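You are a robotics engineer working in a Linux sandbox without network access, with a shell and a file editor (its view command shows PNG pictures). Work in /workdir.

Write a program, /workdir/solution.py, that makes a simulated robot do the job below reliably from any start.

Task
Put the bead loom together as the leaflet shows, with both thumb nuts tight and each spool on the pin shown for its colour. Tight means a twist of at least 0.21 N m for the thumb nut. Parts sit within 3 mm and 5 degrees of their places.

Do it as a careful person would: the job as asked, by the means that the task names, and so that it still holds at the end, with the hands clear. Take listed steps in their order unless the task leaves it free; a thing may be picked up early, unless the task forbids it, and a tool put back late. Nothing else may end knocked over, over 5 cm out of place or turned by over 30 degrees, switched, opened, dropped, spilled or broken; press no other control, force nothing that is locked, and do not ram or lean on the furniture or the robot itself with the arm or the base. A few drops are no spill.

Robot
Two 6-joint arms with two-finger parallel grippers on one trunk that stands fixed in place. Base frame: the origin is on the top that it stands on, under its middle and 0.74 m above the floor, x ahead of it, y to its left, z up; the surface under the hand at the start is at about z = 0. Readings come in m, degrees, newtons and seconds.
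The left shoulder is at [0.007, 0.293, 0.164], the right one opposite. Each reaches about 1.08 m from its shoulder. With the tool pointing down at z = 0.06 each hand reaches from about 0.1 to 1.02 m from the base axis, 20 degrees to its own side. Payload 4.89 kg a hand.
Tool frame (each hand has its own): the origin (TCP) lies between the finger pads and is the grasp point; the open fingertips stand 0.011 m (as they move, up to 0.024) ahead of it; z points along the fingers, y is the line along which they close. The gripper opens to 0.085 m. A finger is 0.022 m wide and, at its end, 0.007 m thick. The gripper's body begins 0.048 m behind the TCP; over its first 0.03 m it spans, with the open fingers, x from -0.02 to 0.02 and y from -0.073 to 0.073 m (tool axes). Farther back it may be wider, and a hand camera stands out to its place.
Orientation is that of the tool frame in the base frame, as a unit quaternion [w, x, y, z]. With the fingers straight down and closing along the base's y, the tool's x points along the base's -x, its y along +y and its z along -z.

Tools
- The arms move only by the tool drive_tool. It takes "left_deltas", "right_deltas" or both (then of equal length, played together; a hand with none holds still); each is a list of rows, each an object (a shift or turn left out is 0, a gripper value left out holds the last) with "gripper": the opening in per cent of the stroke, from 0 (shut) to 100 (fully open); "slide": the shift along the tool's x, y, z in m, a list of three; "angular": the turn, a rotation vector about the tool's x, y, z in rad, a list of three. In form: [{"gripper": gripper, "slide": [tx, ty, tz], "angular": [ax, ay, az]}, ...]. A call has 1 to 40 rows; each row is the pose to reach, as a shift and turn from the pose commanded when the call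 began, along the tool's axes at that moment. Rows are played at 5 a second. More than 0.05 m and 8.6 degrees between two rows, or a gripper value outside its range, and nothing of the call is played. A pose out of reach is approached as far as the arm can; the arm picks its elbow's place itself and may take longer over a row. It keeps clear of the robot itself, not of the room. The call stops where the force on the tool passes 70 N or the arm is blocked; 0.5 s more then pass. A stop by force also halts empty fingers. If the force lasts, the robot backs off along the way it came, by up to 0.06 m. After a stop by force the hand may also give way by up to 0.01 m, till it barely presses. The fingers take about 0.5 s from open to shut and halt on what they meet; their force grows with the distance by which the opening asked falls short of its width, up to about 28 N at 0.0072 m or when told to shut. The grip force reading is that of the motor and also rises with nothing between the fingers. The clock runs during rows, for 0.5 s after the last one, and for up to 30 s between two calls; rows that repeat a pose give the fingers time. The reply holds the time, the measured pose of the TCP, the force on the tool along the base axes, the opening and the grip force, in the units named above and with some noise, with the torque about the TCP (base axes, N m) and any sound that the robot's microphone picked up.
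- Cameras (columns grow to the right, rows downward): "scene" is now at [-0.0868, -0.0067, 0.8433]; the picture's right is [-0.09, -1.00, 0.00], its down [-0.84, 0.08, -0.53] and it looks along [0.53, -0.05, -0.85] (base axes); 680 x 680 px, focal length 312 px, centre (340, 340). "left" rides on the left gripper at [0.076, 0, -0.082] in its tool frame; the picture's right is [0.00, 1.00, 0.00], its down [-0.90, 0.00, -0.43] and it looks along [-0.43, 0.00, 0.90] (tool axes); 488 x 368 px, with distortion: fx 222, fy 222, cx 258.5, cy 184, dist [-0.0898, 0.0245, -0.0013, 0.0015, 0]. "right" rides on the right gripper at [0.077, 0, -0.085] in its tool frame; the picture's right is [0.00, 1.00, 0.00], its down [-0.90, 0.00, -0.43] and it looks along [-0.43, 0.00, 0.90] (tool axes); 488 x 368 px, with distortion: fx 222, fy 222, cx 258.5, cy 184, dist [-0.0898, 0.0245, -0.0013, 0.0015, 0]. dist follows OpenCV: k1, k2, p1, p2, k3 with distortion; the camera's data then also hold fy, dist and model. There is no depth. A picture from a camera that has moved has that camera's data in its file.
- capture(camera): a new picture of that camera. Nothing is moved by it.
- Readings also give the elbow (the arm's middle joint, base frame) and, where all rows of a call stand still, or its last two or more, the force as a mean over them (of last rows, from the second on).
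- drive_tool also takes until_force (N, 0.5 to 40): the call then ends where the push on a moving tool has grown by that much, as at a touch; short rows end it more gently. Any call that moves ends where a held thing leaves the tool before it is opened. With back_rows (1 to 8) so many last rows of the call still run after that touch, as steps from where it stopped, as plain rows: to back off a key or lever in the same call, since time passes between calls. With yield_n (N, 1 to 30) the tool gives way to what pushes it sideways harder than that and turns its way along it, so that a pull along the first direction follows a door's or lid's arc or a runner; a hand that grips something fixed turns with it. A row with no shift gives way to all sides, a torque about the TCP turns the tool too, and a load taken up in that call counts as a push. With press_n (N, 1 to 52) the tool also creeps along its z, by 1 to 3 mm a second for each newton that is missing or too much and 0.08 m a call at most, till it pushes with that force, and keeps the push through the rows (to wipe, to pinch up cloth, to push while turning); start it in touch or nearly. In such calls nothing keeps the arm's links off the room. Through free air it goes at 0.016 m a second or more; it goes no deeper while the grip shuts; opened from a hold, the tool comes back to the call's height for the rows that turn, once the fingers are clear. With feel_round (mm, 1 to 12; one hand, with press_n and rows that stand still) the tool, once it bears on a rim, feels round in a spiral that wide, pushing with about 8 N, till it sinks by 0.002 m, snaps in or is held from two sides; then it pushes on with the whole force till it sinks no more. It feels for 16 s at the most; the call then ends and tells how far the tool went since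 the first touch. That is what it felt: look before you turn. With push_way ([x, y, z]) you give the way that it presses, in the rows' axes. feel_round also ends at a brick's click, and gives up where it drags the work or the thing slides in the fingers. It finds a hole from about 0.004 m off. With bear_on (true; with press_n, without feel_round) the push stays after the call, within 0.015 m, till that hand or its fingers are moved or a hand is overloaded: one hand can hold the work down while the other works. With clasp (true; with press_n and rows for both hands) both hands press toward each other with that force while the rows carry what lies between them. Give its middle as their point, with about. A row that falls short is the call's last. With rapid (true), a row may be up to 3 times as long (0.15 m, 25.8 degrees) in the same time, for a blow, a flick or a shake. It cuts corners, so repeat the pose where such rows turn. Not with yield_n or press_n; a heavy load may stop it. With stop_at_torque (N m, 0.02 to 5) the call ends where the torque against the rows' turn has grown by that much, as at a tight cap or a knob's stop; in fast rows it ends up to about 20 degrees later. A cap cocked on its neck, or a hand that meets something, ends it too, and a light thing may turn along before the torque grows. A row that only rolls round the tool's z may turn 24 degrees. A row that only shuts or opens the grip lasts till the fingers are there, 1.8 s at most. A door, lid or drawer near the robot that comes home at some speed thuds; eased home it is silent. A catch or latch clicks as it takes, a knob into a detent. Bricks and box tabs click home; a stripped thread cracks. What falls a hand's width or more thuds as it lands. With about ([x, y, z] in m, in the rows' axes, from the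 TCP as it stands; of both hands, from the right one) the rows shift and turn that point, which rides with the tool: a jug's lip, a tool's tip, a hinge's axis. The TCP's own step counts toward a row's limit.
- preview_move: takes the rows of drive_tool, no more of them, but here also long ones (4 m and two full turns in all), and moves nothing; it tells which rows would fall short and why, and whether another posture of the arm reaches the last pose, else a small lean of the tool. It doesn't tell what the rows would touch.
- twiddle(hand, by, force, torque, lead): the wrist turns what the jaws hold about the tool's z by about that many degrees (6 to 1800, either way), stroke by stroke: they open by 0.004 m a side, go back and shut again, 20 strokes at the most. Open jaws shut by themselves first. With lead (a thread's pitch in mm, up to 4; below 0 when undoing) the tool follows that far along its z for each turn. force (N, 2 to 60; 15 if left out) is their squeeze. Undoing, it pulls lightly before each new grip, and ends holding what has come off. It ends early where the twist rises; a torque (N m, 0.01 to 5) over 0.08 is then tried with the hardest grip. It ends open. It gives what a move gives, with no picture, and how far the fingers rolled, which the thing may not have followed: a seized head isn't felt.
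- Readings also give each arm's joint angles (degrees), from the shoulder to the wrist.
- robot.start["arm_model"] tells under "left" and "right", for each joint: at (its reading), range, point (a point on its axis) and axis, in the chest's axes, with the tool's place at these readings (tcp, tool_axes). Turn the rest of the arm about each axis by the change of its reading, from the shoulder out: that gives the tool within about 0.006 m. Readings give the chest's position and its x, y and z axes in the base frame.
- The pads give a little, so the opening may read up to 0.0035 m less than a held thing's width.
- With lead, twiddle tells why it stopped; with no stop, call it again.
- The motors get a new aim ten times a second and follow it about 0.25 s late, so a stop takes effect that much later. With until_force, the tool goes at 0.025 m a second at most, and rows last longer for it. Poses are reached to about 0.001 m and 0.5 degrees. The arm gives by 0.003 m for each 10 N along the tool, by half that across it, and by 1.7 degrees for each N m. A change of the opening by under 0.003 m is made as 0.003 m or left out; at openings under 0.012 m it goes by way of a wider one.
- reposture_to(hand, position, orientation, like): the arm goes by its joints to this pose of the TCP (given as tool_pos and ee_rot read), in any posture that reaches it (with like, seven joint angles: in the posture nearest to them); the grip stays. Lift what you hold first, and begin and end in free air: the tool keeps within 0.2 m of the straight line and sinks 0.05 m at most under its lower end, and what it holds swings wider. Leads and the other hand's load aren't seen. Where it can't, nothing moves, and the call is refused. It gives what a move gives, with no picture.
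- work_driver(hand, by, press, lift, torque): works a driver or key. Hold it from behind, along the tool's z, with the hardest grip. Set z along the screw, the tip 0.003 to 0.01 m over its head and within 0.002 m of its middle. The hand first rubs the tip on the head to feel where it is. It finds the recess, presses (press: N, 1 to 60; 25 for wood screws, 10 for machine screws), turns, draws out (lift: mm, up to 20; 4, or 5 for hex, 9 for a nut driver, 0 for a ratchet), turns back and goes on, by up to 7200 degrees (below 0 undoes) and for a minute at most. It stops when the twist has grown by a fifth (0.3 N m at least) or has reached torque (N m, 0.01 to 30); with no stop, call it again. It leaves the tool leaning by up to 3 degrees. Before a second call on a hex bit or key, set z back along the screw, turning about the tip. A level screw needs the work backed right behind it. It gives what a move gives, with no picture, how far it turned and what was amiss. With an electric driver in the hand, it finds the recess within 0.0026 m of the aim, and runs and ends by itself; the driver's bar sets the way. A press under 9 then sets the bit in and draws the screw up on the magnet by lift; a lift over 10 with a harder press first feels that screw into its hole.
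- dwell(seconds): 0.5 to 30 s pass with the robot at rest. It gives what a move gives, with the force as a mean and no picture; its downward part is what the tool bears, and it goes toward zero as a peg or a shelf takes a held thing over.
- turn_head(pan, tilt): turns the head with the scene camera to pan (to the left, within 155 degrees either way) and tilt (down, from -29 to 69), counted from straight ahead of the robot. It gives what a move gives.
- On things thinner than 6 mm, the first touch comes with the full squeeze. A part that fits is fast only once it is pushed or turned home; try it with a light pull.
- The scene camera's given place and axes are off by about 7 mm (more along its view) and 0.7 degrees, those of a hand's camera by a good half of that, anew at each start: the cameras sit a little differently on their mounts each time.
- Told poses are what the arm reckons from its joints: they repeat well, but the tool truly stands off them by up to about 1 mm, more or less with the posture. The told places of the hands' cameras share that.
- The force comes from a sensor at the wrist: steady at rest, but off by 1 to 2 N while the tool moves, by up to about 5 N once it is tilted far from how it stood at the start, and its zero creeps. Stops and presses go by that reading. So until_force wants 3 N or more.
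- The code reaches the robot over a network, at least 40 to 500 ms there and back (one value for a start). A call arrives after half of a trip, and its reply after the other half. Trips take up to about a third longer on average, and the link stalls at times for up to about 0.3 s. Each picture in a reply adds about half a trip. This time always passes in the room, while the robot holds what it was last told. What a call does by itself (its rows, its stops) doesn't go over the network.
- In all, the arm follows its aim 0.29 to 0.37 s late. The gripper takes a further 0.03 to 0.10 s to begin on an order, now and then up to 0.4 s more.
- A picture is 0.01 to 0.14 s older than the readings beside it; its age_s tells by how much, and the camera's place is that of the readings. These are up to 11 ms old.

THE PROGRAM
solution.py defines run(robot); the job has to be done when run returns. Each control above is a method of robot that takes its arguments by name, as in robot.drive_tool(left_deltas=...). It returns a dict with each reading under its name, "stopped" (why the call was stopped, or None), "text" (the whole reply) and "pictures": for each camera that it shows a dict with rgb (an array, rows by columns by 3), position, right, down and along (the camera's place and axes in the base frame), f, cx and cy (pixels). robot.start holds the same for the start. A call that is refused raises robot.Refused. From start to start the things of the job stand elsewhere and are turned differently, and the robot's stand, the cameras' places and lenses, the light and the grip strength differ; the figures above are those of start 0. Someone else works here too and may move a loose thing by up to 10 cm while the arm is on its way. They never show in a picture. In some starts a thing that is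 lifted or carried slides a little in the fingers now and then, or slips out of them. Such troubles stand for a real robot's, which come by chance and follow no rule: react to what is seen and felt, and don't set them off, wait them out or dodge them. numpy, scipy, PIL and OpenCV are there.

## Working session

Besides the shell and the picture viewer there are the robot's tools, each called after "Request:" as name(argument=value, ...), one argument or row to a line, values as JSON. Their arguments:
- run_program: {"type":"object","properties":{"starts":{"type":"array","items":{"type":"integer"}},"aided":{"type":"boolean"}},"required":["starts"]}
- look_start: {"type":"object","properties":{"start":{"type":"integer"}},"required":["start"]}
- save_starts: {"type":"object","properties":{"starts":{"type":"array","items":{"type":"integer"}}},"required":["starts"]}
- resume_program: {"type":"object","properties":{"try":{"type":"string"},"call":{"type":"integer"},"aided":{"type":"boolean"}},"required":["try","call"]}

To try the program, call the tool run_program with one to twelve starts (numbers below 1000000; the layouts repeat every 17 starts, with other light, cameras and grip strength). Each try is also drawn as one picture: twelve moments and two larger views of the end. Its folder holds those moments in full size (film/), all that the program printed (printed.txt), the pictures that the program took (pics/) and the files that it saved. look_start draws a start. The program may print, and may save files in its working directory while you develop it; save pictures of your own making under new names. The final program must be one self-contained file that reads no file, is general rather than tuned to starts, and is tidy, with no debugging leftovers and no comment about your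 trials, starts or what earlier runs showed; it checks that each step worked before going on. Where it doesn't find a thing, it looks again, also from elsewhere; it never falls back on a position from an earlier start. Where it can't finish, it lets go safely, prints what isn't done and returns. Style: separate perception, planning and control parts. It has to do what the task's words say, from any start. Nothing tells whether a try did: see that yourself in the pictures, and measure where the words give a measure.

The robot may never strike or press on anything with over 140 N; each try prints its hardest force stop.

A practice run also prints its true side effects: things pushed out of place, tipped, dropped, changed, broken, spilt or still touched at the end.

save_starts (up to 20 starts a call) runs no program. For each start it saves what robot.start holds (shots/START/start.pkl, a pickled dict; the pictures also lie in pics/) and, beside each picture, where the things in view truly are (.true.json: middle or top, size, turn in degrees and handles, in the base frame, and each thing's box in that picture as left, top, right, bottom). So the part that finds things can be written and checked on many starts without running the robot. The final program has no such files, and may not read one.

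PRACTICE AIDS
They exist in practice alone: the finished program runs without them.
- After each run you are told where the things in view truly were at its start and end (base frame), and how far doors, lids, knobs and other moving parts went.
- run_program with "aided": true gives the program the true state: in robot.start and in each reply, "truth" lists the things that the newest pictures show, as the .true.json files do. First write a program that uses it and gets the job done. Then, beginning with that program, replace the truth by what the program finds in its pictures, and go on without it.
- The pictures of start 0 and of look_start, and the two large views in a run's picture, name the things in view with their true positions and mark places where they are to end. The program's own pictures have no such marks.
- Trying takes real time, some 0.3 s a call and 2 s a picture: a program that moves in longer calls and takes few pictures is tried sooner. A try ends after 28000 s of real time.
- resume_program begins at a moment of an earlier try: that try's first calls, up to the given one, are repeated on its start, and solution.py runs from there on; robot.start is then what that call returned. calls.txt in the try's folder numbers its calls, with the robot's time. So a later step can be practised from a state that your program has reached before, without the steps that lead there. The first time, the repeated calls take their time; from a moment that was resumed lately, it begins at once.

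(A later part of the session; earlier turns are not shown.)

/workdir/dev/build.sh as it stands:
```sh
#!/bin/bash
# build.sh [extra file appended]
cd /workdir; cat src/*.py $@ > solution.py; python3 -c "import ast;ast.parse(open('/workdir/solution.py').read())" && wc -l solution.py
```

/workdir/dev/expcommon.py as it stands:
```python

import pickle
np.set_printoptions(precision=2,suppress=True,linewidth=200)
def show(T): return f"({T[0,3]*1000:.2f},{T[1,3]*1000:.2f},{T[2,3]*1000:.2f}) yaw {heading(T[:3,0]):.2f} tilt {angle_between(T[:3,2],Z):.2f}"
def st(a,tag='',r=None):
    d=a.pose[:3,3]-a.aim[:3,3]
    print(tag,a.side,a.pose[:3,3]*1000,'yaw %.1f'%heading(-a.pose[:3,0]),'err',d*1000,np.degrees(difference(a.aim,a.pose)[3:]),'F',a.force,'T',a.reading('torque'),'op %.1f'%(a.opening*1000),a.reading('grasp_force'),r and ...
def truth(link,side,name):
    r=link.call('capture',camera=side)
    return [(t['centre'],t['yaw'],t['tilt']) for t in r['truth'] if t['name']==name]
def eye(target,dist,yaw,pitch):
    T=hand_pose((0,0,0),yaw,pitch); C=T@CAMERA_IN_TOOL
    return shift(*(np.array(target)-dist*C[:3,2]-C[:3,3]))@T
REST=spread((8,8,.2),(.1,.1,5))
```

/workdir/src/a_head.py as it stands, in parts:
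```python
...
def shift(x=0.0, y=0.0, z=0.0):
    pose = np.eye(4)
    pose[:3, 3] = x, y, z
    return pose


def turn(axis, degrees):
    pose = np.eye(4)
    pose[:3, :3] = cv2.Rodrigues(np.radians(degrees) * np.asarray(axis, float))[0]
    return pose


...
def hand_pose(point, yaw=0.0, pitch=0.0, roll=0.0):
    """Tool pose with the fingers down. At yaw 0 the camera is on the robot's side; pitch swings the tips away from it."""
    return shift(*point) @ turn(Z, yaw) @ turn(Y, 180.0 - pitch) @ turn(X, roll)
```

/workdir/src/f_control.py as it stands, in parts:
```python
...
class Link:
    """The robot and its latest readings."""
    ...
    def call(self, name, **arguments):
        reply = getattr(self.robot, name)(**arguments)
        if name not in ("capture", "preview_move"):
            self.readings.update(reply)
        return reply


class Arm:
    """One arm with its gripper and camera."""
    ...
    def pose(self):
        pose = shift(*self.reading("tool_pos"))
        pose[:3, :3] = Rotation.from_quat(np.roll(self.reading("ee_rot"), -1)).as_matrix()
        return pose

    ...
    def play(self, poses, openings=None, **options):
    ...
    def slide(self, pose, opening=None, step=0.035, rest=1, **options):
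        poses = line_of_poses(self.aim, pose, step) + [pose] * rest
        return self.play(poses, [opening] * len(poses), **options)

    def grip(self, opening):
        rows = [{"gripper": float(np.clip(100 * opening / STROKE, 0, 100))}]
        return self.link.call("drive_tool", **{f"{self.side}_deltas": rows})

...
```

```bash
cd /workdir; python3 - <<'EOF'
import pickle
d=pickle.load(open('/workdir/shots/1/start.pkl','rb'))
open('/workdir/dev/expcommon.py','a').write(f'''
ARM_MODEL={d["arm_model"]!r}
def resume(robot):
    link=Link(robot); link.readings.setdefault('arm_model',ARM_MODEL)
    return link,Arm(link,'left'),Arm(link,'right')
''')
EOF
cat > dev/exp3.py <<'EOF'
def run(robot):
    link,L,R=resume(robot)
    def tr():
        r=link.call('capture',camera='left')
        print('   ',[(t['name'][:9],t['centre'],t['yaw'],t['tilt']) for t in r['truth'] if t['name'] in('thumb nut','loom bed','end frame') and t['centre'][1]>-.1])
        return [t for t in r['truth'] if t['name']=='thumb nut' and t['centre'][1]>-.1][0]
    p=L.pose[:3,3].copy()
    L.grip(.036); L.slide(shift(0,0,.04)@L.aim,step=.01); tr()
    L.slide(hand_pose(p+(0,0,.04),7.5)); mid=hand_pose(p+(0,0,.002),7.5); r=L.slide(mid,step=.005,until_force=5); st(L,'down',r)
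    A=16
    L.slide(mid@turn(Z,-A))
    for k in range(30):
        poses=[];ops=[]
        for j in range(3):
            a,b=mid@turn(Z,-A),mid@turn(Z,A)
            poses+=[a,a,a,mid,b,b,b,b,b,mid,a]; ops+=[0,0,0,0,0,0,0,.036,.036,.036,.036]
        r=L.play(poses,ops,stop_at_torque=.12); st(L,f'{k}',r); t=tr()
        if r['stopped']: break
        mid[2,3]=t['centre'][2]-.008+.008+.0238
    print(r['text'][-300:])
EOF
dev/build.sh dev/expcommon.py dev/exp3.py
```

```text
667 solution.py
```

Request:
resume_program(
  try="005_start1",
  call=35,
  aided=true,
)

```text
start 1: the program ran to its end; ended at 287 s after 52 calls; force stops 0; side effects: loom nut is still touched; picture: runs/006_start1/film.png
truly, at the start (base frame, m): loom bed middle [0.222, -0.025, 0.024], turned -82.0 degrees; end frame middle [0.335, 0.222, 0.044], turned 0.0 degrees; warp roller middle [0.335, 0.314, 0.021], turned -90.0 degrees; spring comb middle [0.335, 0.38, 0.025], turned -90.0 degrees; thread spool middle [0.243, 0.338, 0.027], turned -112.0 degrees; end frame middle [0.335, -0.292, 0.044], turned 0.0 degrees; warp roller middle [0.335, -0.384, 0.021], turned -90.0 degrees; spring comb middle [0.335, -0.45, 0.025], turned -90.0 degrees; thread spool middle [0.25, -0.321, 0.027], turned -50.0 degrees; bead dish middle [0.229, -0.422, 0.019], turned -90.0 degrees; thumb nut middle [0.251, 0.201, 0.017], turned 166.0 degrees; thumb nut middle [0.202, -0.264, 0.017], turned 121.0 degrees; leaflet middle [0.525, -0.035, 0.133], turned -90.0 degrees; parts board middle [0.295, -0.36, 0.009], turned -90.0 degrees; parts board middle [0.295, 0.29, 0.009], turned -90.0 degrees
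truly, at the end (base frame, m): loom bed middle [0.223, -0.027, 0.024], turned -82.0 degrees; end frame middle [0.206, 0.087, 0.053], turned 99.0 degrees; warp roller middle [0.335, 0.314, 0.021], turned -90.0 degrees; spring comb middle [0.335, 0.38, 0.025], turned -90.0 degrees; thread spool middle [0.243, 0.338, 0.027], turned -112.0 degrees; end frame middle [0.335, -0.292, 0.044], turned 0.0 degrees; warp roller middle [0.335, -0.384, 0.021], turned -90.0 degrees; spring comb middle [0.335, -0.45, 0.025], turned -90.0 degrees; thread spool middle [0.25, -0.321, 0.027], turned -50.0 degrees; bead dish middle [0.229, -0.422, 0.019], turned -90.0 degrees; thumb nut middle [0.211, 0.057, 0.036], turned -119.0 degrees; thumb nut middle [0.202, -0.264, 0.017], turned 121.0 degrees; parts board middle [0.295, 0.29, 0.009], turned -90.0 degrees; leaflet middle [0.525, -0.035, 0.133], turned -90.0 degrees; parts board middle [0.295, -0.36, 0.009], turned -90.0 degrees
0.024], -82.0, 0), ('end frame', [0.207, 0.088, 0.053], 99.0, 0), ('thumb nut', [0.211, 0.057, 0.038], 149.0, 0)]
16 left [211.5  57.4  61.2] yaw 23.5 err [-0.2 -0.6 -0.6] [ 0.23 -0.54 -0.04] F [-0.3  0.3 -0.2] T [-0.07, -0.05, -0.02] op 36.0 0.1 None 
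    [('loom bed', [0.222, -0.027, 0.024], -82.0, 0), ('end frame', [0.207, 0.088, 0.053], 99.0, 0), ('thumb nut', [0.211, 0.057, 0.037], 54.0, 0)]
17 left [211.6  57.4  60.3] yaw 23.5 err [-0.1 -0.6 -0.5] [ 0.09 -0.45 -0.04] F [-0.2 -0.2  0.1] T [0.02, -0.04, -0.01] op 36.7 0.0 None 
    [('loom bed', [0.223, -0.027, 0.024], -82.0, 0), ('end frame', [0.207, 0.088, 0.053], 99.0, 0), ('thumb nut', [0.211, 0.057, 0.037], -43.0, 0)]
18 left [211.6  57.3  60.2] yaw 23.4 err [-0.1 -0.7 -0.6] [ 0.12 -0.56  0.07] F [-0.1 -0.4 -0.1] T [0.05, -0.02, 0.0] op 36.4 0.1 None 
    [('loom bed', [0.223, -0.027, 0.024], -82.0, 0), ('end frame', [0.207, 0.088, 0.053], 99.0, 0), ('thumb nut', [0.211, 0.057, 0.037], -139.0, 0)]
19 left [212.1  57.6  60.5] yaw 23.4 err [ 0.4 -0.4 -0.3] [ 0.32 -0.4   0.07] F [-0.2  0.  -0.4] T [0.0, -0.05, 0.0] op 36.4 0.0 None 
    [('loom bed', [0.223, -0.027, 0.024], -82.0, 0), ('end frame', [0.207, 0.088, 0.053], 99.0, 0), ('thumb nut', [0.211, 0.057, 0.037], 125.0, 0)]
20 left [211.7  57.7  60.5] yaw 23.5 err [ 0.  -0.3 -0.3] [-0.04 -0.36 -0.04] F [-0.1 -0.1 -0.3] T [0.01, -0.02, -0.01] op 36.7 0.1 None 
    [('loom bed', [0.223, -0.026, 0.024], -82.0, 0), ('end frame', [0.206, 0.088, 0.053], 99.0, 0), ('thumb nut', [0.211, 0.058, 0.036], 29.0, 0)]
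21 left [211.4  57.7  59.5] yaw 23.7 err [-0.3 -0.3 -0.3] [ 0.18 -0.31 -0.15] F [-0.4 -0.1  0. ] T [-0.01, -0.07, -0.01] op 36.0 0.1 None 
    [('loom bed', [0.223, -0.027, 0.024], -82.0, 0), ('end frame', [0.206, 0.087, 0.053], 99.0, 0), ('thumb nut', [0.211, 0.057, 0.036], -67.0, 0)]
22 left [211.5  57.2  59.5] yaw 2.6 err [-0.2 -0.8 -0.3] [ 0.35 -0.34  0.06] F [-0.6 -0.3  0.1] T [0.08, -0.07, -0.11] op 27.9 32.7 stopped in row 17 (left hand): the torque grew by the amount asked; the commanded pose is  
    [('loom bed', [0.223, -0.027, 0.024], -82.0, 0), ('end frame', [0.206, 0.087, 0.053], 99.0, 0), ('thumb nut', [0.211, 0.057, 0.036], -119.0, 0)]
288, -0.3729, 0.577]
left joints allow a turn about the tool's z of: [220.0, -120.0]
chest position: [-0.0002, 0.0001, 0.164]
chest axes: [[1.0, 0.0, 0.0], [0.0, 1.0, 0.0], [0.0, 0.0, 1.0]]
stopped in row 17 (left hand): the torque grew by the amount asked; the commanded pose is now the measured one
```

```bash
cd /workdir; ls; wc -l src/*.py dev/*.py; cat dev/build.sh dev/last.sh
```

```text
dev
pics
runs
shots
solution.py
src
start0
   83 src/a_head.py
  182 src/b_shapes.py
  227 src/c_vision.py
   48 src/e_plan.py
   88 src/f_control.py
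   41 dev/base.py
   13 dev/cal1.py
   23 dev/exp1.py
   54 dev/exp2.py
   20 dev/exp3.py
   19 dev/expcommon.py
   36 dev/lib.py
   15 dev/meas1.py
   17 dev/meas2.py
   13 dev/meas3.py
    7 dev/mos.py
  886 total
#!/bin/bash
# build.sh [extra file appended]
cd /workdir; cat src/*.py $@ > solution.py; python3 -c "import ast;ast.parse(open('/workdir/solution.py').read())" && wc -l solution.py
#!/bin/bash
cd /workdir; cat $(ls -d runs/* | tail -1)/printed.txt
```

```bash
cd /workdir; cat src/a_head.py src/b_shapes.py
```

```text
"""Puts the bead loom together with two arms, guided by the hand cameras and by touch.

The file has five parts: geometry, shapes of the parts, perception, planning, control; the job is at the end.
Lengths are in metres, angles in degrees, and poses are 4 x 4 matrices in the base frame.
"""
import itertools

import cv2
import numpy as np
from scipy.spatial.transform import Rotation

MM = 0.001
X, Y, Z = np.eye(3)
SIDES = ("left", "right")


# ======================================================================================================
# Geometry
# ======================================================================================================

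def unit(v):
    return v / np.maximum(np.linalg.norm(v, axis=-1, keepdims=True), 1e-12)


def shift(x=0.0, y=0.0, z=0.0):
    pose = np.eye(4)
    pose[:3, 3] = x, y, z
    return pose


def turn(axis, degrees):
    pose = np.eye(4)
    pose[:3, :3] = cv2.Rodrigues(np.radians(degrees) * np.asarray(axis, float))[0]
    return pose


def inverse(pose):
    out = np.eye(4)
    out[:3, :3] = pose[:3, :3].T
    out[:3, 3] = -pose[:3, :3].T @ pose[:3, 3]
    return out


def carry(pose, points):
    return np.asarray(points, float) @ pose[:3, :3].T + pose[:3, 3]


def nudged(pose, step):
    """The pose shifted by step[:3] and turned by the rotation vector step[3:], both in its own axes."""
    change = shift(*step[:3])
    change[:3, :3] = cv2.Rodrigues(np.asarray(step[3:], float))[0]
    return pose @ change


def difference(start, end):
    """The step that nudges start into end."""
    change = inverse(start) @ end
    return np.r_[change[:3, 3], Rotation.from_matrix(change[:3, :3]).as_rotvec()]


def distance(a, b):
    return float(np.linalg.norm(a[:3, 3] - b[:3, 3]))


def angle_between(a, b):
    return float(np.degrees(np.arccos(np.clip(unit(a) @ unit(b), -1, 1))))


def heading(v):
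    return float(np.degrees(np.arctan2(v[1], v[0])))


def wrap(degrees):
    return (degrees + 180.0) % 360.0 - 180.0


def flat_pose(x, y, z, yaw=0.0):
    return shift(x, y, z) @ turn(Z, yaw)


def hand_pose(point, yaw=0.0, pitch=0.0, roll=0.0):
    """Tool pose with the fingers down. At yaw 0 the camera is on the robot's side; pitch swings the tips away from it."""
    return shift(*point) @ turn(Z, yaw) @ turn(Y, 180.0 - pitch) @ turn(X, roll)


# ======================================================================================================
# Shapes of the parts, in millimetres, each in its own frame
# ======================================================================================================

COLOURS = {"table": (140, 136, 130), "pine": (205, 155, 90), "walnut": (95, 50, 30), "brass": (150, 98, 18),
           "black": (45, 42, 40), "steel": (120, 108, 95), "cream": (215, 200, 170), "china": (180, 170, 155),
           "red": (125, 22, 25), "blue": (32, 45, 80), "bore": (60, 42, 28), "paper": (200, 185, 160),
           "drum": (195, 138, 72), "spring": (95, 80, 60), "robot": (30, 30, 30)}
MATERIALS = list(COLOURS)
AXES = {"z": np.eye(3), "y": np.array([X, Z, Y]), "x": np.array([Y, Z, X])}


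class Shape:
    """A union of convex solids, with points on its edges and on its round sides."""

    def __init__(self, spacing=2.5):
        self.spacing = spacing
        self.planes, self.materials, self.corners = [], [], []
        self.edge_points, self.edge_tangents = np.zeros((0, 3)), np.zeros((0, 3))
        self.round_sides = np.zeros((0, 7))

    def _solid(self, outline, low, high, axis, material):
        outline = np.asarray(outline, float)
        along = np.roll(outline, -1, 0) - outline
        normals = unit(along[:, ::-1] * (1, -1))
        normals *= np.sign(np.sum(normals * (outline - outline.mean(0)), 1))[:, None]
        planes = np.r_[np.c_[normals, 0 * normals[:, 0], np.sum(normals * outline, 1)], [[0, 0, -1, -low], [0, 0, 1, high]]]
        self.planes.append(np.c_[planes[:, :3] @ AXES[axis], planes[:, 3] * MM])
        self.materials.append(MATERIALS.index(material))
        corners = np.array([[u, v, w] for w in (low, high) for u, v in outline]) @ AXES[axis]
        self.corners.append(corners * MM)
        return corners

    def _edge(self, points, tangents):
        self.edge_points = np.r_[self.edge_points, points * MM]
        self.edge_tangents = np.r_[self.edge_tangents, np.broadcast_to(unit(tangents), points.shape)]

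    def _stations(self, length):
        count = max(1, round(length / self.spacing))
        return (np.arange(count)[:, None] + 0.5) / count

    def prism(self, outline, low, high, material, axis="z", edges=True):
        corners = self._solid(outline, low, high, axis, material)
        n = len(outline)
        for i in range(n if edges else 0):
            for a, b in ((i, (i + 1) % n), (n + i, n + (i + 1) % n), (i, n + i)):
                along = corners[b] - corners[a]
                self._edge(corners[a] + self._stations(np.linalg.norm(along)) * along, along)
        return self

    def box(self, xs, ys, zs, material, edges=True):
        outline = [(xs[0], ys[0]), (xs[1], ys[0]), (xs[1], ys[1]), (xs[0], ys[1])]
        return self.prism(outline, min(zs), max(zs), material, edges=edges)

    def _rims(self, centre, radius, low, high, axis):
        angles = 2 * np.pi * self._stations(max(2 * np.pi * radius, 12 * self.spacing))[:, 0]
        for level in (low, high):
            points = np.c_[centre[0] + radius * np.cos(angles), centre[1] + radius * np.sin(angles), level + 0 * angles]
            self._edge(points @ AXES[axis], np.c_[-np.sin(angles), np.cos(angles), 0 * angles] @ AXES[axis])
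        for station in self._stations(high - low)[:, 0]:
            middle = np.array([*centre, low + station * (high - low)]) @ AXES[axis]
            self.round_sides = np.r_[self.round_sides, [np.r_[middle * MM, AXES[axis][2], radius * MM]]]

    def cylinder(self, centre, radius, low, high, material, axis="z", edges=True):
        count = 8 if radius < 6 else 20
        angles = 2 * np.pi * np.arange(count) / count
        self._solid(np.c_[np.cos(angles), np.sin(angles)] * radius + centre, low, high, axis, material)
        if edges:
            self._rims(centre, radius, low, high, axis)
        return self

    def tube(self, centre, inner, outer, low, high, material):
        angles = 2 * np.pi * np.arange(21) / 20
        ways = np.c_[np.cos(angles), np.sin(angles)]
        for a, b in zip(ways, ways[1:]):
            self._solid(np.array([inner * a, outer * a, outer * b, inner * b]) + centre, low, high, "z", material)
        self._rims(centre, outer, low, high, "z")
        self._rims(centre, inner, low, high, "z")
        return self


BED_TOP, BOARD_TOP, PLATE_TOP, CHEEK_TOP = 18, 9, 9, 70
STUD_X, STUD_TOP, DOWEL_X, DOWEL_TOP, FRAME_X = 85, 37, 140, 28, 115
PIN_X, PIN_Y, PIN_TOP, RING_Y, RING_TOP = 38, 36, 48, -24.5, 24
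ROLLER_SLOT_X, ROLLER_SLOT_FLOOR, COMB_SLOT_X, COMB_SLOT_FLOOR = 32, 46, 7, 54


def bed_shape():
    shape = Shape(4).box((-172, 172), (-60, 60), (0, BED_TOP), "pine")
    shape.spacing = 2.5
    for end in (-1, 1):
        shape.cylinder((end * STUD_X, 0), 3, BED_TOP, STUD_TOP - 1.5, "steel")
        shape.cylinder((end * DOWEL_X, 0), 3.75, BED_TOP, DOWEL_TOP, "pine", edges=False)
        shape.cylinder((end * PIN_X, PIN_Y), 2.5, BED_TOP, PIN_TOP - 1, "steel")
    return shape.tube((0, RING_Y), 25, 28, BED_TOP, RING_TOP, "brass")


def board_shape():
    return Shape(5).box((-120, 120), (-110, 110), (0, BOARD_TOP), "pine")


def frame_shape():
    """The cheeks are at the +x end."""
    shape = Shape().box((-50, 50), (-42, 42), (0, PLATE_TOP), "walnut")
    for side in (-1, 1):
        low, high = sorted((32 * side, 42 * side))
        for outline in ([(-9, 9), (-2, 9), (-2, 16)], [(-2, 9), (50, 9), (50, 46), (-2, 46)],
                        [(-2, 46), (27.5, 46), (27.5, 54), (-2, 54)],
                        [(-2, 54), (3.7, 54), (3.7, 68), (2.5, 70), (-2, 70)],
                        [(10.3, 54), (27.5, 54), (27.5, 68), (26, 70), (12, 70), (10.3, 68)],
                        [(36.5, 46), (50, 46), (50, 66), (46, 70), (38, 70), (36.5, 68)]):
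            shape.prism(outline, low, high, "walnut", "y")
        shape.box((-2, 16.5), (42 * side, 44 * side), (46, CHEEK_TOP), "brass")
    return shape


def nut_shape():
    return Shape(2).cylinder((0, 0), 13.4, 5, 16, "black").cylinder((0, 0), 10, 0, 5, "black")


def roller_shape():
    """The axle runs along y through the origin."""
    shape = Shape(2).cylinder((0, 0), 11, -30.5, 30.5, "drum", "y")
    for low, high in ((-47, -30.5), (30.5, 47)):
        shape.cylinder((0, 0), 4, low, high, "steel", "y")
    for low, high in ((-57, -47), (47, 57)):
        shape.cylinder((0, 0), 11.7, low, high, "black", "y")
    return shape


def comb_shape():
    shape = Shape(2).box((-2.5, 2.5), (-41.5, 41.5), (0, 26), "brass")
    return shape.cylinder((0, 28.5), 2.9, -36, 36, "spring", "y")


def spool_shape(colour):
    """The bore runs along z through the origin."""
    shape = Shape(2).cylinder((0, 0), 12.6, -16, 16, colour)
    for end in (-1, 1):
        shape.cylinder((0, 0), 13.5, *sorted((16 * end, 18 * end)), "cream")
        shape.cylinder((0, 0), 4.2, *sorted((18 * end, 18.05 * end)), "bore")
    return shape


def dish_shape():
    return Shape().tube((0, 0), 21, 23.8, 0, 20, "china").cylinder((0, 0), 21.5, 0, 3, "china", edges=False)


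def leaflet_shape():
    """The origin is the middle of the front foot; the printed face looks towards -x and leans back by 30 degrees."""
    return Shape(8).prism([(0, 0), (193, 0), (153, 265)], -210, 210, "paper", "y")


def tip_reach(opening):
    """How far the fingertips stand ahead of the tool's origin."""
    sine = (opening / 2 - 0.0057) / 0.0575
    return 0.011 + 0.0575 * (np.sqrt(1 - sine ** 2) - 0.765)


def hand_shape(opening):
    """The gripper and its camera in the tool frame."""
    half, tip = opening / 2 / MM, tip_reach(opening) / MM
    swing = (42.6 - half) / 42.6
    shape = Shape(4)
    for side in (-1, 1):
        for width, outline in (
                (11, [(half, tip), (half + 7, tip), (half + 7, tip - 38), (half, tip - 38)]),
                (8, [(half + 7, tip - 4), (half + 12, tip - 7), (half + 13, tip - 40), (half + 7, tip - 40)]),
                (19.5, [(half + 1, tip - 41), (half + 13, tip - 40), (half + 16, tip - 48), (20, -85), (6, -80)]),
                (13.5, [(half + 10, tip - 44), (half + 29, tip - 45), (half + 33, tip - 50),
                        (73 - 7 * swing, -88 + 14 * swing), (28, -92)])):
            shape.prism([(side * y, z) for y, z in outline], -width, width, "robot", "x")
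    shape.spacing = 8
    shape.cylinder((0, 0), 40, -200, -66, "robot").box((-55, -35), (-15, 15), (-130, -90), "robot")
    return shape.box((35, 102), (-16, 16), (-125, -92), "robot")


SHAPES = {"bed": bed_shape(), "board": board_shape(), "frame": frame_shape(), "nut": nut_shape(),
          "roller": roller_shape(), "comb": comb_shape(), "red": spool_shape("red"), "blue": spool_shape("blue"),
          "dish": dish_shape(), "leaflet": leaflet_shape()}
```

```bash
cd /workdir; cat src/c_vision.py src/e_plan.py src/f_control.py
```

```text
# ======================================================================================================
# Perception: cameras, and fitting shapes to the edges in their pictures
# ======================================================================================================

class Body:
    """A shape at a pose."""

    def __init__(self, kind, pose, shape=None):
        self.kind, self.pose, self.shape = kind, pose, shape or SHAPES[kind]

    @property
    def place(self):
        return self.pose[:3, 3]


class Mount:
    """How a camera truly sits, as a correction to its told pose."""

    def __init__(self):
        self.correction = np.eye(4)


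class View:
    """One picture and the camera that took it."""

    def __init__(self, picture, mount, blockers=()):
        self.image = np.asarray(picture["rgb"], np.float32)
        self.told = shift(*picture["position"])
        u, _, vt = np.linalg.svd(np.array([picture["right"], picture["down"], picture["along"]], float).T)
        self.told[:3, :3] = u @ vt
        self.focal = np.array([picture["f"], picture.get("fy", picture["f"])], float)
        self.centre = np.array([picture["cx"], picture["cy"]], float) - 0.5
        self.lens = np.array(picture.get("dist", np.zeros(5)), float)
        self.mount, self.blockers = mount, list(blockers)

    @property
    def pose(self):
        return self.told @ self.mount.correction

    def pixels_of(self, seen):
        """Pixels of points that are given in the camera's own axes."""
        depth = np.maximum(seen[..., 2], 1e-3)
        x, y = seen[..., 0] / depth, seen[..., 1] / depth
        k1, k2, p1, p2, k3 = self.lens
        r2 = np.minimum(x * x + y * y, 9.0)
        gain = 1 + r2 * (k1 + r2 * (k2 + r2 * k3))
        bent = np.stack([x * gain + 2 * p1 * x * y + p2 * (r2 + 2 * x * x),
                         y * gain + p1 * (r2 + 2 * y * y) + 2 * p2 * x * y], -1)
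        return bent * self.focal + self.centre

    def project(self, points):
        return self.pixels_of(carry(inverse(self.pose), points))

    def rays(self, pixels):
        matrix = np.array([[self.focal[0], 0, self.centre[0]], [0, self.focal[1], self.centre[1]], [0, 0, 1]])
        plain = cv2.undistortPoints(np.asarray(pixels, float).reshape(-1, 1, 2), matrix, self.lens)[:, 0]
        return unit(np.c_[plain, np.ones(len(plain))]) @ self.pose[:3, :3].T

    def contains(self, pixels, margin=3):
        height, width = self.image.shape[:2]
        return np.all((pixels >= margin) & (pixels < np.array([width, height]) - margin - 1), -1)


def sample(image, pixels):
    """The image's values at a two-dimensional array of pixels."""
    pixels = pixels.astype(np.float32)
    return cv2.remap(image, pixels[..., 0], pixels[..., 1], cv2.INTER_LINEAR, borderMode=cv2.BORDER_REPLICATE)


def tint(rgb):
    """Brightness, yellowness and redness; the last two hardly change in a shadow."""
    r, g, b = np.moveaxis(np.log(np.maximum(np.asarray(rgb, np.float32), 0) + 12), -1, 0)
    return np.stack([0.17 * (r + g + b), g - b, 1.6 * (r - g)], -1)


TINTS = tint([COLOURS[name] for name in MATERIALS])


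def cast(origin, rays, bodies):
    """Where rays first meet a body or the table: range, material and index of the body (-1 for the table)."""
    reach = np.where(rays[:, 2] < -1e-3, -origin[2] / np.minimum(rays[:, 2], -1e-3), 9.0)
    material, owner = np.zeros(len(rays), int), np.full(len(rays), -1)
    for index, body in enumerate(bodies):
        start, ways = carry(inverse(body.pose), origin), rays @ body.pose[:3, :3]
        corners = np.concatenate(body.shape.corners)
        middle = (corners.max(0) + corners.min(0)) / 2
        radius = np.linalg.norm(corners - middle, axis=1).max()
        near = np.flatnonzero(np.sum((middle - start) ** 2) - (ways @ (middle - start)) ** 2 < radius ** 2)
        if not len(near):
            continue
        planes = np.concatenate(body.shape.planes)
        firsts = np.cumsum([0] + [len(p) for p in body.shape.planes[:-1]])
        slope = (planes[:, :3] @ ways[near].T).astype(np.float32)
        slope[np.abs(slope) < 1e-7] = 1e-7
        crossing = (planes[:, 3] - planes[:, :3] @ start).astype(np.float32)[:, None] / slope
        enter = np.maximum.reduceat(np.where(slope < 0, crossing, -9), firsts)
        leave = np.minimum.reduceat(np.where(slope > 0, crossing, 9), firsts)
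        enter[(enter > leave) | (enter < 0)] = 9
        solid, hit = enter.argmin(0), enter.min(0)
        closer = hit < reach[near]
        near = near[closer]
        reach[near], material[near], owner[near] = hit[closer], np.array(body.shape.materials)[solid[closer]], index
    return reach, material, owner


class Outline:
    """The points of a body at which a view should show a change of material, and the edges found near them."""

    def __init__(self, view, body, others):
        self.view, self.body = view, body
        eye = view.pose[:3, 3]
        points, tangents = self._candidates(carry(inverse(body.pose), eye))
        world = carry(body.pose, points)
        pixels = view.project(world)
        along = view.project(world + 0.5 * MM * tangents @ body.pose[:3, :3].T) - pixels
        span = np.linalg.norm(world - eye, axis=1)
        keep = view.contains(pixels, 5) & (np.linalg.norm(along, axis=1) > 0.15 * MM * view.focal[0] / span)
        bodies = [body] + [b for b in others if b is not body] + view.blockers
        if keep.any():
            keep[keep] = cast(eye, unit(world[keep] - eye), bodies)[0] > span[keep] - 1.0 * MM
        self.points, self.normals = points[keep], unit(along[keep][:, ::-1] * (1, -1))
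        self.contrast, self.sides = np.zeros((0, 3)), np.zeros((0, 2), int)
        if keep.any():
            self._choose(pixels[keep], bodies)
        self.found, self.quality = np.zeros((len(self.points), 2)), np.zeros(len(self.points))

    def _candidates(self, eye):
        shape = self.body.shape
        middles, axes, radii = shape.round_sides[:, :3], shape.round_sides[:, 3:6], shape.round_sides[:, 6:]
        toward = eye - middles
        toward -= axes * np.sum(toward * axes, 1, keepdims=True)
        cosine = np.minimum(radii / np.maximum(np.linalg.norm(toward, axis=1, keepdims=True), 1e-9), 1)
        ahead, aside = radii * cosine * unit(toward), radii * np.sqrt(1 - cosine ** 2) * np.cross(axes, unit(toward))
        return (np.r_[shape.edge_points, middles + ahead + aside, middles + ahead - aside],
                np.r_[shape.edge_tangents, axes, axes])

    def _choose(self, pixels, bodies):
        offsets = np.array([-2.2, -0.7, 0.7, 2.2])
        rays = self.view.rays(pixels[:, None] + offsets[:, None] * self.normals[:, None])
        _, material, owner = (a.reshape(-1, 4) for a in cast(self.view.pose[:3, 3], rays, bodies))
        keep = ((material[:, 0] == material[:, 1]) & (material[:, 2] == material[:, 3]) & (material[:, 1] != material[:, 2])
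                & np.any(owner[:, 1:3] == 0, 1) & np.all(material != MATERIALS.index("robot"), 1))
        self.points, self.normals, self.sides = self.points[keep], self.normals[keep], material[keep, 1:3]
        self.contrast = TINTS[self.sides[:, 1]] - TINTS[self.sides[:, 0]]

    def search(self, reach):
        """Finds, within reach pixels of each point, the edge that best has the expected contrast."""
        if not len(self.points):
            return
        pixels = self.view.project(carry(self.body.pose, self.points))
        steps = np.arange(-2 * np.ceil(reach) - 4, 2 * np.ceil(reach) + 5) / 2
        line = pixels[:, None] + steps[:, None] * self.normals[:, None]
        sideways = (self.normals[:, ::-1] * (1, -1))[:, None]
        profile = sum(sample(self.view.image, line + k * sideways) for k in (-1, 0, 1)) / 3
        slope = np.linalg.norm(profile[:, 4:] + profile[:, 3:-1] - profile[:, 1:-3] - profile[:, :-4], axis=2)[:, 1:-1]
        change = tint(profile[:, 6:]) - tint(profile[:, :-6])
        size = np.linalg.norm(self.contrast, axis=1)[:, None]
        agreement = np.einsum("nsc,nc->ns", change, self.contrast) / size
        quality = (np.clip(agreement / np.maximum(np.linalg.norm(change, axis=2), 1e-6), 0, 1) ** 2
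                   * np.clip(agreement / (0.35 * size + 0.05), 0, 1))[:, 1:-1]
        before, at, after = slope[:, :-2], slope[:, 1:-1], slope[:, 2:]
        steps = steps[4:-4]
        quality *= (at >= before) & (at > after)
        best = np.argmax(quality * np.sqrt(at) * np.exp(-(steps / reach) ** 2), 1)
        pick = np.arange(len(best)), best
        fraction = (before[pick] - after[pick]) / np.minimum(2 * (before[pick] - 2 * at[pick] + after[pick]), -1e-6)
        self.found = pixels + (steps[best] + 0.5 * np.clip(fraction, -0.5, 0.5))[:, None] * self.normals
        self.quality = quality[pick]

    def misses(self):
        return np.sum((self.view.project(carry(self.body.pose, self.points)) - self.found) * self.normals, 1)

    def slopes(self):
        """How the misses change with a nudge of the body and with a nudge of the camera."""
        to_camera = inverse(self.view.pose) @ self.body.pose
        seen = carry(to_camera, self.points)
        here = self.view.pixels_of(seen)
        pull = np.stack([np.sum((self.view.pixels_of(seen + 1e-5 * e) - here) * self.normals, 1) for e in np.eye(3)], 1) / 1e-5
        own = pull @ to_camera[:3, :3]
        return np.c_[own, np.cross(self.points, own)], -np.c_[pull, np.cross(seen, pull)]


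def spread(mm, degrees):
    """How far a pose may be off, along and about its own axes."""
    return np.r_[np.broadcast_to(mm, 3) * MM, np.radians(np.broadcast_to(degrees, 3))]


def fit(views, loose, others=(), mounts=(), reaches=(6, 4, 2.5, 1.5, 1.5)):
    """Moves bodies, given as (body, spread), and camera mounts till their outlines lie on the pictures' edges.

    Returns the outlines of the last round.
    """
    unknowns = [(body, "pose", body.pose, width) for body, width in loose]
    unknowns += [(mount, "correction", np.eye(4), spread((4, 4, 8), 0.6)) for mount in mounts]
    slot = {id(u[0]): np.arange(6 * i, 6 * i + 6) for i, u in enumerate(unknowns)}
    stiffness = np.concatenate([u[3] for u in unknowns]) ** -2.0
    scene = [body for body, _ in loose] + [b for b in others if id(b) not in slot]
    outlines = []
    for number, reach in enumerate(reaches):
        if number % 2 == 0:
            outlines = [o for o in (Outline(v, b, scene) for v in views for b, _ in loose) if len(o.points)]
        for outline in outlines:
            outline.search(reach)
        for _ in range(4):
            normal = np.diag(stiffness)
            gradient = stiffness * np.concatenate([difference(prior, getattr(thing, name)) for thing, name, prior, _ in unknowns])
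            for outline in outlines:
                misses, (slopes, by_camera) = outline.misses(), outline.slopes()
                weights = outline.quality / (1 + (misses / (0.4 * reach)) ** 2) ** 2
                columns = slot[id(outline.body)]
                if id(outline.view.mount) in slot:
                    slopes, columns = np.c_[slopes, by_camera], np.r_[columns, slot[id(outline.view.mount)]]
                normal[np.ix_(columns, columns)] += slopes.T @ (weights[:, None] * slopes)
                gradient[columns] += slopes.T @ (weights * misses)
            step = -np.linalg.solve(normal, gradient)
            for thing, name, _, _ in unknowns:
                setattr(thing, name, nudged(getattr(thing, name), step[slot[id(thing)]]))
    return outlines


def support(outlines):
    """The share of the outline that lies on edges of the right contrast, and how many points were in sight."""
    scores = [np.minimum(1, 1.6 * o.quality) * (np.abs(o.misses()) < 1.3) for o in outlines]
    count = sum(map(len, scores))
    return (float(np.concatenate(scores).mean()) if count else 0.0), count


# ======================================================================================================
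# Planning: kinematics, clearance and grasps
# ======================================================================================================

class Chain:
    """The kinematics of one arm."""

    def __init__(self, model, chest):
        self.live = [i for i, axis in enumerate(model["axis"]) if any(axis)]
        self.rest, self.limits = np.array(model["at"])[self.live], np.array(model["range"])[self.live]
        self.points = carry(chest, model["point"])[self.live]
        self.axes = unit(np.array(model["axis"])[self.live] @ chest[:3, :3].T)
        tool = shift(*model["tcp"])
        tool[:3, :3] = Rotation.from_matrix(np.array(model["tool_axes"]).T).as_matrix()
        self.tool = chest @ tool

    def forward(self, joints):
        """The tool's pose, and a point on each joint's axis with that axis."""
        rotation, offset = np.eye(3), np.zeros(3)
        points, axes = np.zeros((6, 3)), np.zeros((6, 3))
        for i, change in enumerate(np.radians(joints - self.rest)):
            points[i], axes[i] = rotation @ self.points[i] + offset, rotation @ self.axes[i]
            rotation = rotation @ cv2.Rodrigues(change * self.axes[i])[0]
            offset = points[i] - rotation @ self.points[i]
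        pose = shift(*offset)
        pose[:3, :3] = rotation
        return pose @ self.tool, points, axes

    def solve(self, pose, joints):
        """The joint angles near the given ones that reach the pose, whatever their limits; None if there are none."""
        for _ in range(40):
            tool, points, axes = self.forward(joints)
            error = np.r_[pose[:3, 3] - tool[:3, 3], 0.3 * cv2.Rodrigues(pose[:3, :3] @ tool[:3, :3].T)[0][:, 0]]
            if np.abs(error).max() < 2e-4:
                return joints
            jacobian = np.c_[np.cross(axes, tool[:3, 3] - points), 0.3 * axes].T
            step = np.degrees(jacobian.T @ np.linalg.solve(jacobian @ jacobian.T + 1e-5 * np.eye(6), error))
            joints = joints + step * min(1.0, 20 / np.abs(step).max())
        return None


def line_of_poses(start, end, step=0.035, swing=7.5):
    """Evenly spaced poses on the straight way from start (left out) to end."""
    change = difference(start, end)
    count = int(np.ceil(max(np.linalg.norm(change[:3]) / step, np.degrees(np.linalg.norm(change[3:])) / swing, 1e-6)))
    return [nudged(start, change * k / count) for k in range(1, count + 1)]


# ======================================================================================================
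# Control
# ======================================================================================================

STROKE = 0.085
CAMERA_IN_TOOL = shift(0.0766, 0, -0.085) @ turn(Y, -25.5) @ turn(Z, 90)


class Link:
    """The robot and its latest readings."""

    def __init__(self, robot):
        self.robot, self.readings = robot, dict(robot.start)

    def call(self, name, **arguments):
        reply = getattr(self.robot, name)(**arguments)
        if name not in ("capture", "preview_move"):
            self.readings.update(reply)
        return reply


class Arm:
    """One arm with its gripper and camera."""

    def __init__(self, link, side):
        self.link, self.side, self.mount = link, side, Mount()
        chest = shift(*link.readings["chest position"])
        self.chain = Chain(link.readings["arm_model"][side], chest)
        self.aim = self.pose

    def reading(self, name):
        return self.link.readings[f"{self.side}_{name}"]

    @property
    def pose(self):
        pose = shift(*self.reading("tool_pos"))
        pose[:3, :3] = Rotation.from_quat(np.roll(self.reading("ee_rot"), -1)).as_matrix()
        return pose

    @property
    def joints(self):
        return np.array(self.reading("joint angles"))[self.chain.live]

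    @property
    def opening(self):
        return self.reading("opening")

    @property
    def force(self):
        return np.array(self.reading("contact_force"))

    def rows(self, poses, openings=None):
        start, rows = self.aim, []
        for i, pose in enumerate(poses):
            step = difference(start, pose)
            rows.append({"slide": step[:3].tolist(), "angular": step[3:].tolist()})
            if openings is not None and openings[i] is not None:
                rows[-1]["gripper"] = float(np.clip(100 * openings[i] / STROKE, 0, 100))
        return {f"{self.side}_deltas": rows}

    def play(self, poses, openings=None, **options):
        reply = self.link.call("drive_tool", **self.rows(poses, openings), **options)
        if reply["stopped"]:
            way = [self.aim] + list(poses)
            fine = [p for a, b in zip(way, way[1:]) for p in [a] + line_of_poses(a, b, 0.2 * MM, 0.2)]
            self.aim = min(fine, key=lambda p: np.linalg.norm(difference(p, self.pose) * (1, 1, 1, 0.1, 0.1, 0.1)))
        else:
            self.aim = poses[-1]
        if distance(self.aim, self.pose) > 6 * MM:
            self.aim = self.pose
        return reply

    def slide(self, pose, opening=None, step=0.035, rest=1, **options):
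        poses = line_of_poses(self.aim, pose, step) + [pose] * rest
        return self.play(poses, [opening] * len(poses), **options)

    def grip(self, opening):
        rows = [{"gripper": float(np.clip(100 * opening / STROKE, 0, 100))}]
        return self.link.call("drive_tool", **{f"{self.side}_deltas": rows})

    def hand(self):
        return Body("hand", self.pose, hand_shape(self.opening))

    def look(self):
        picture = self.link.call("capture", camera=self.side)["pictures"][self.side]
        return View(picture, self.mount, [self.hand()])
```

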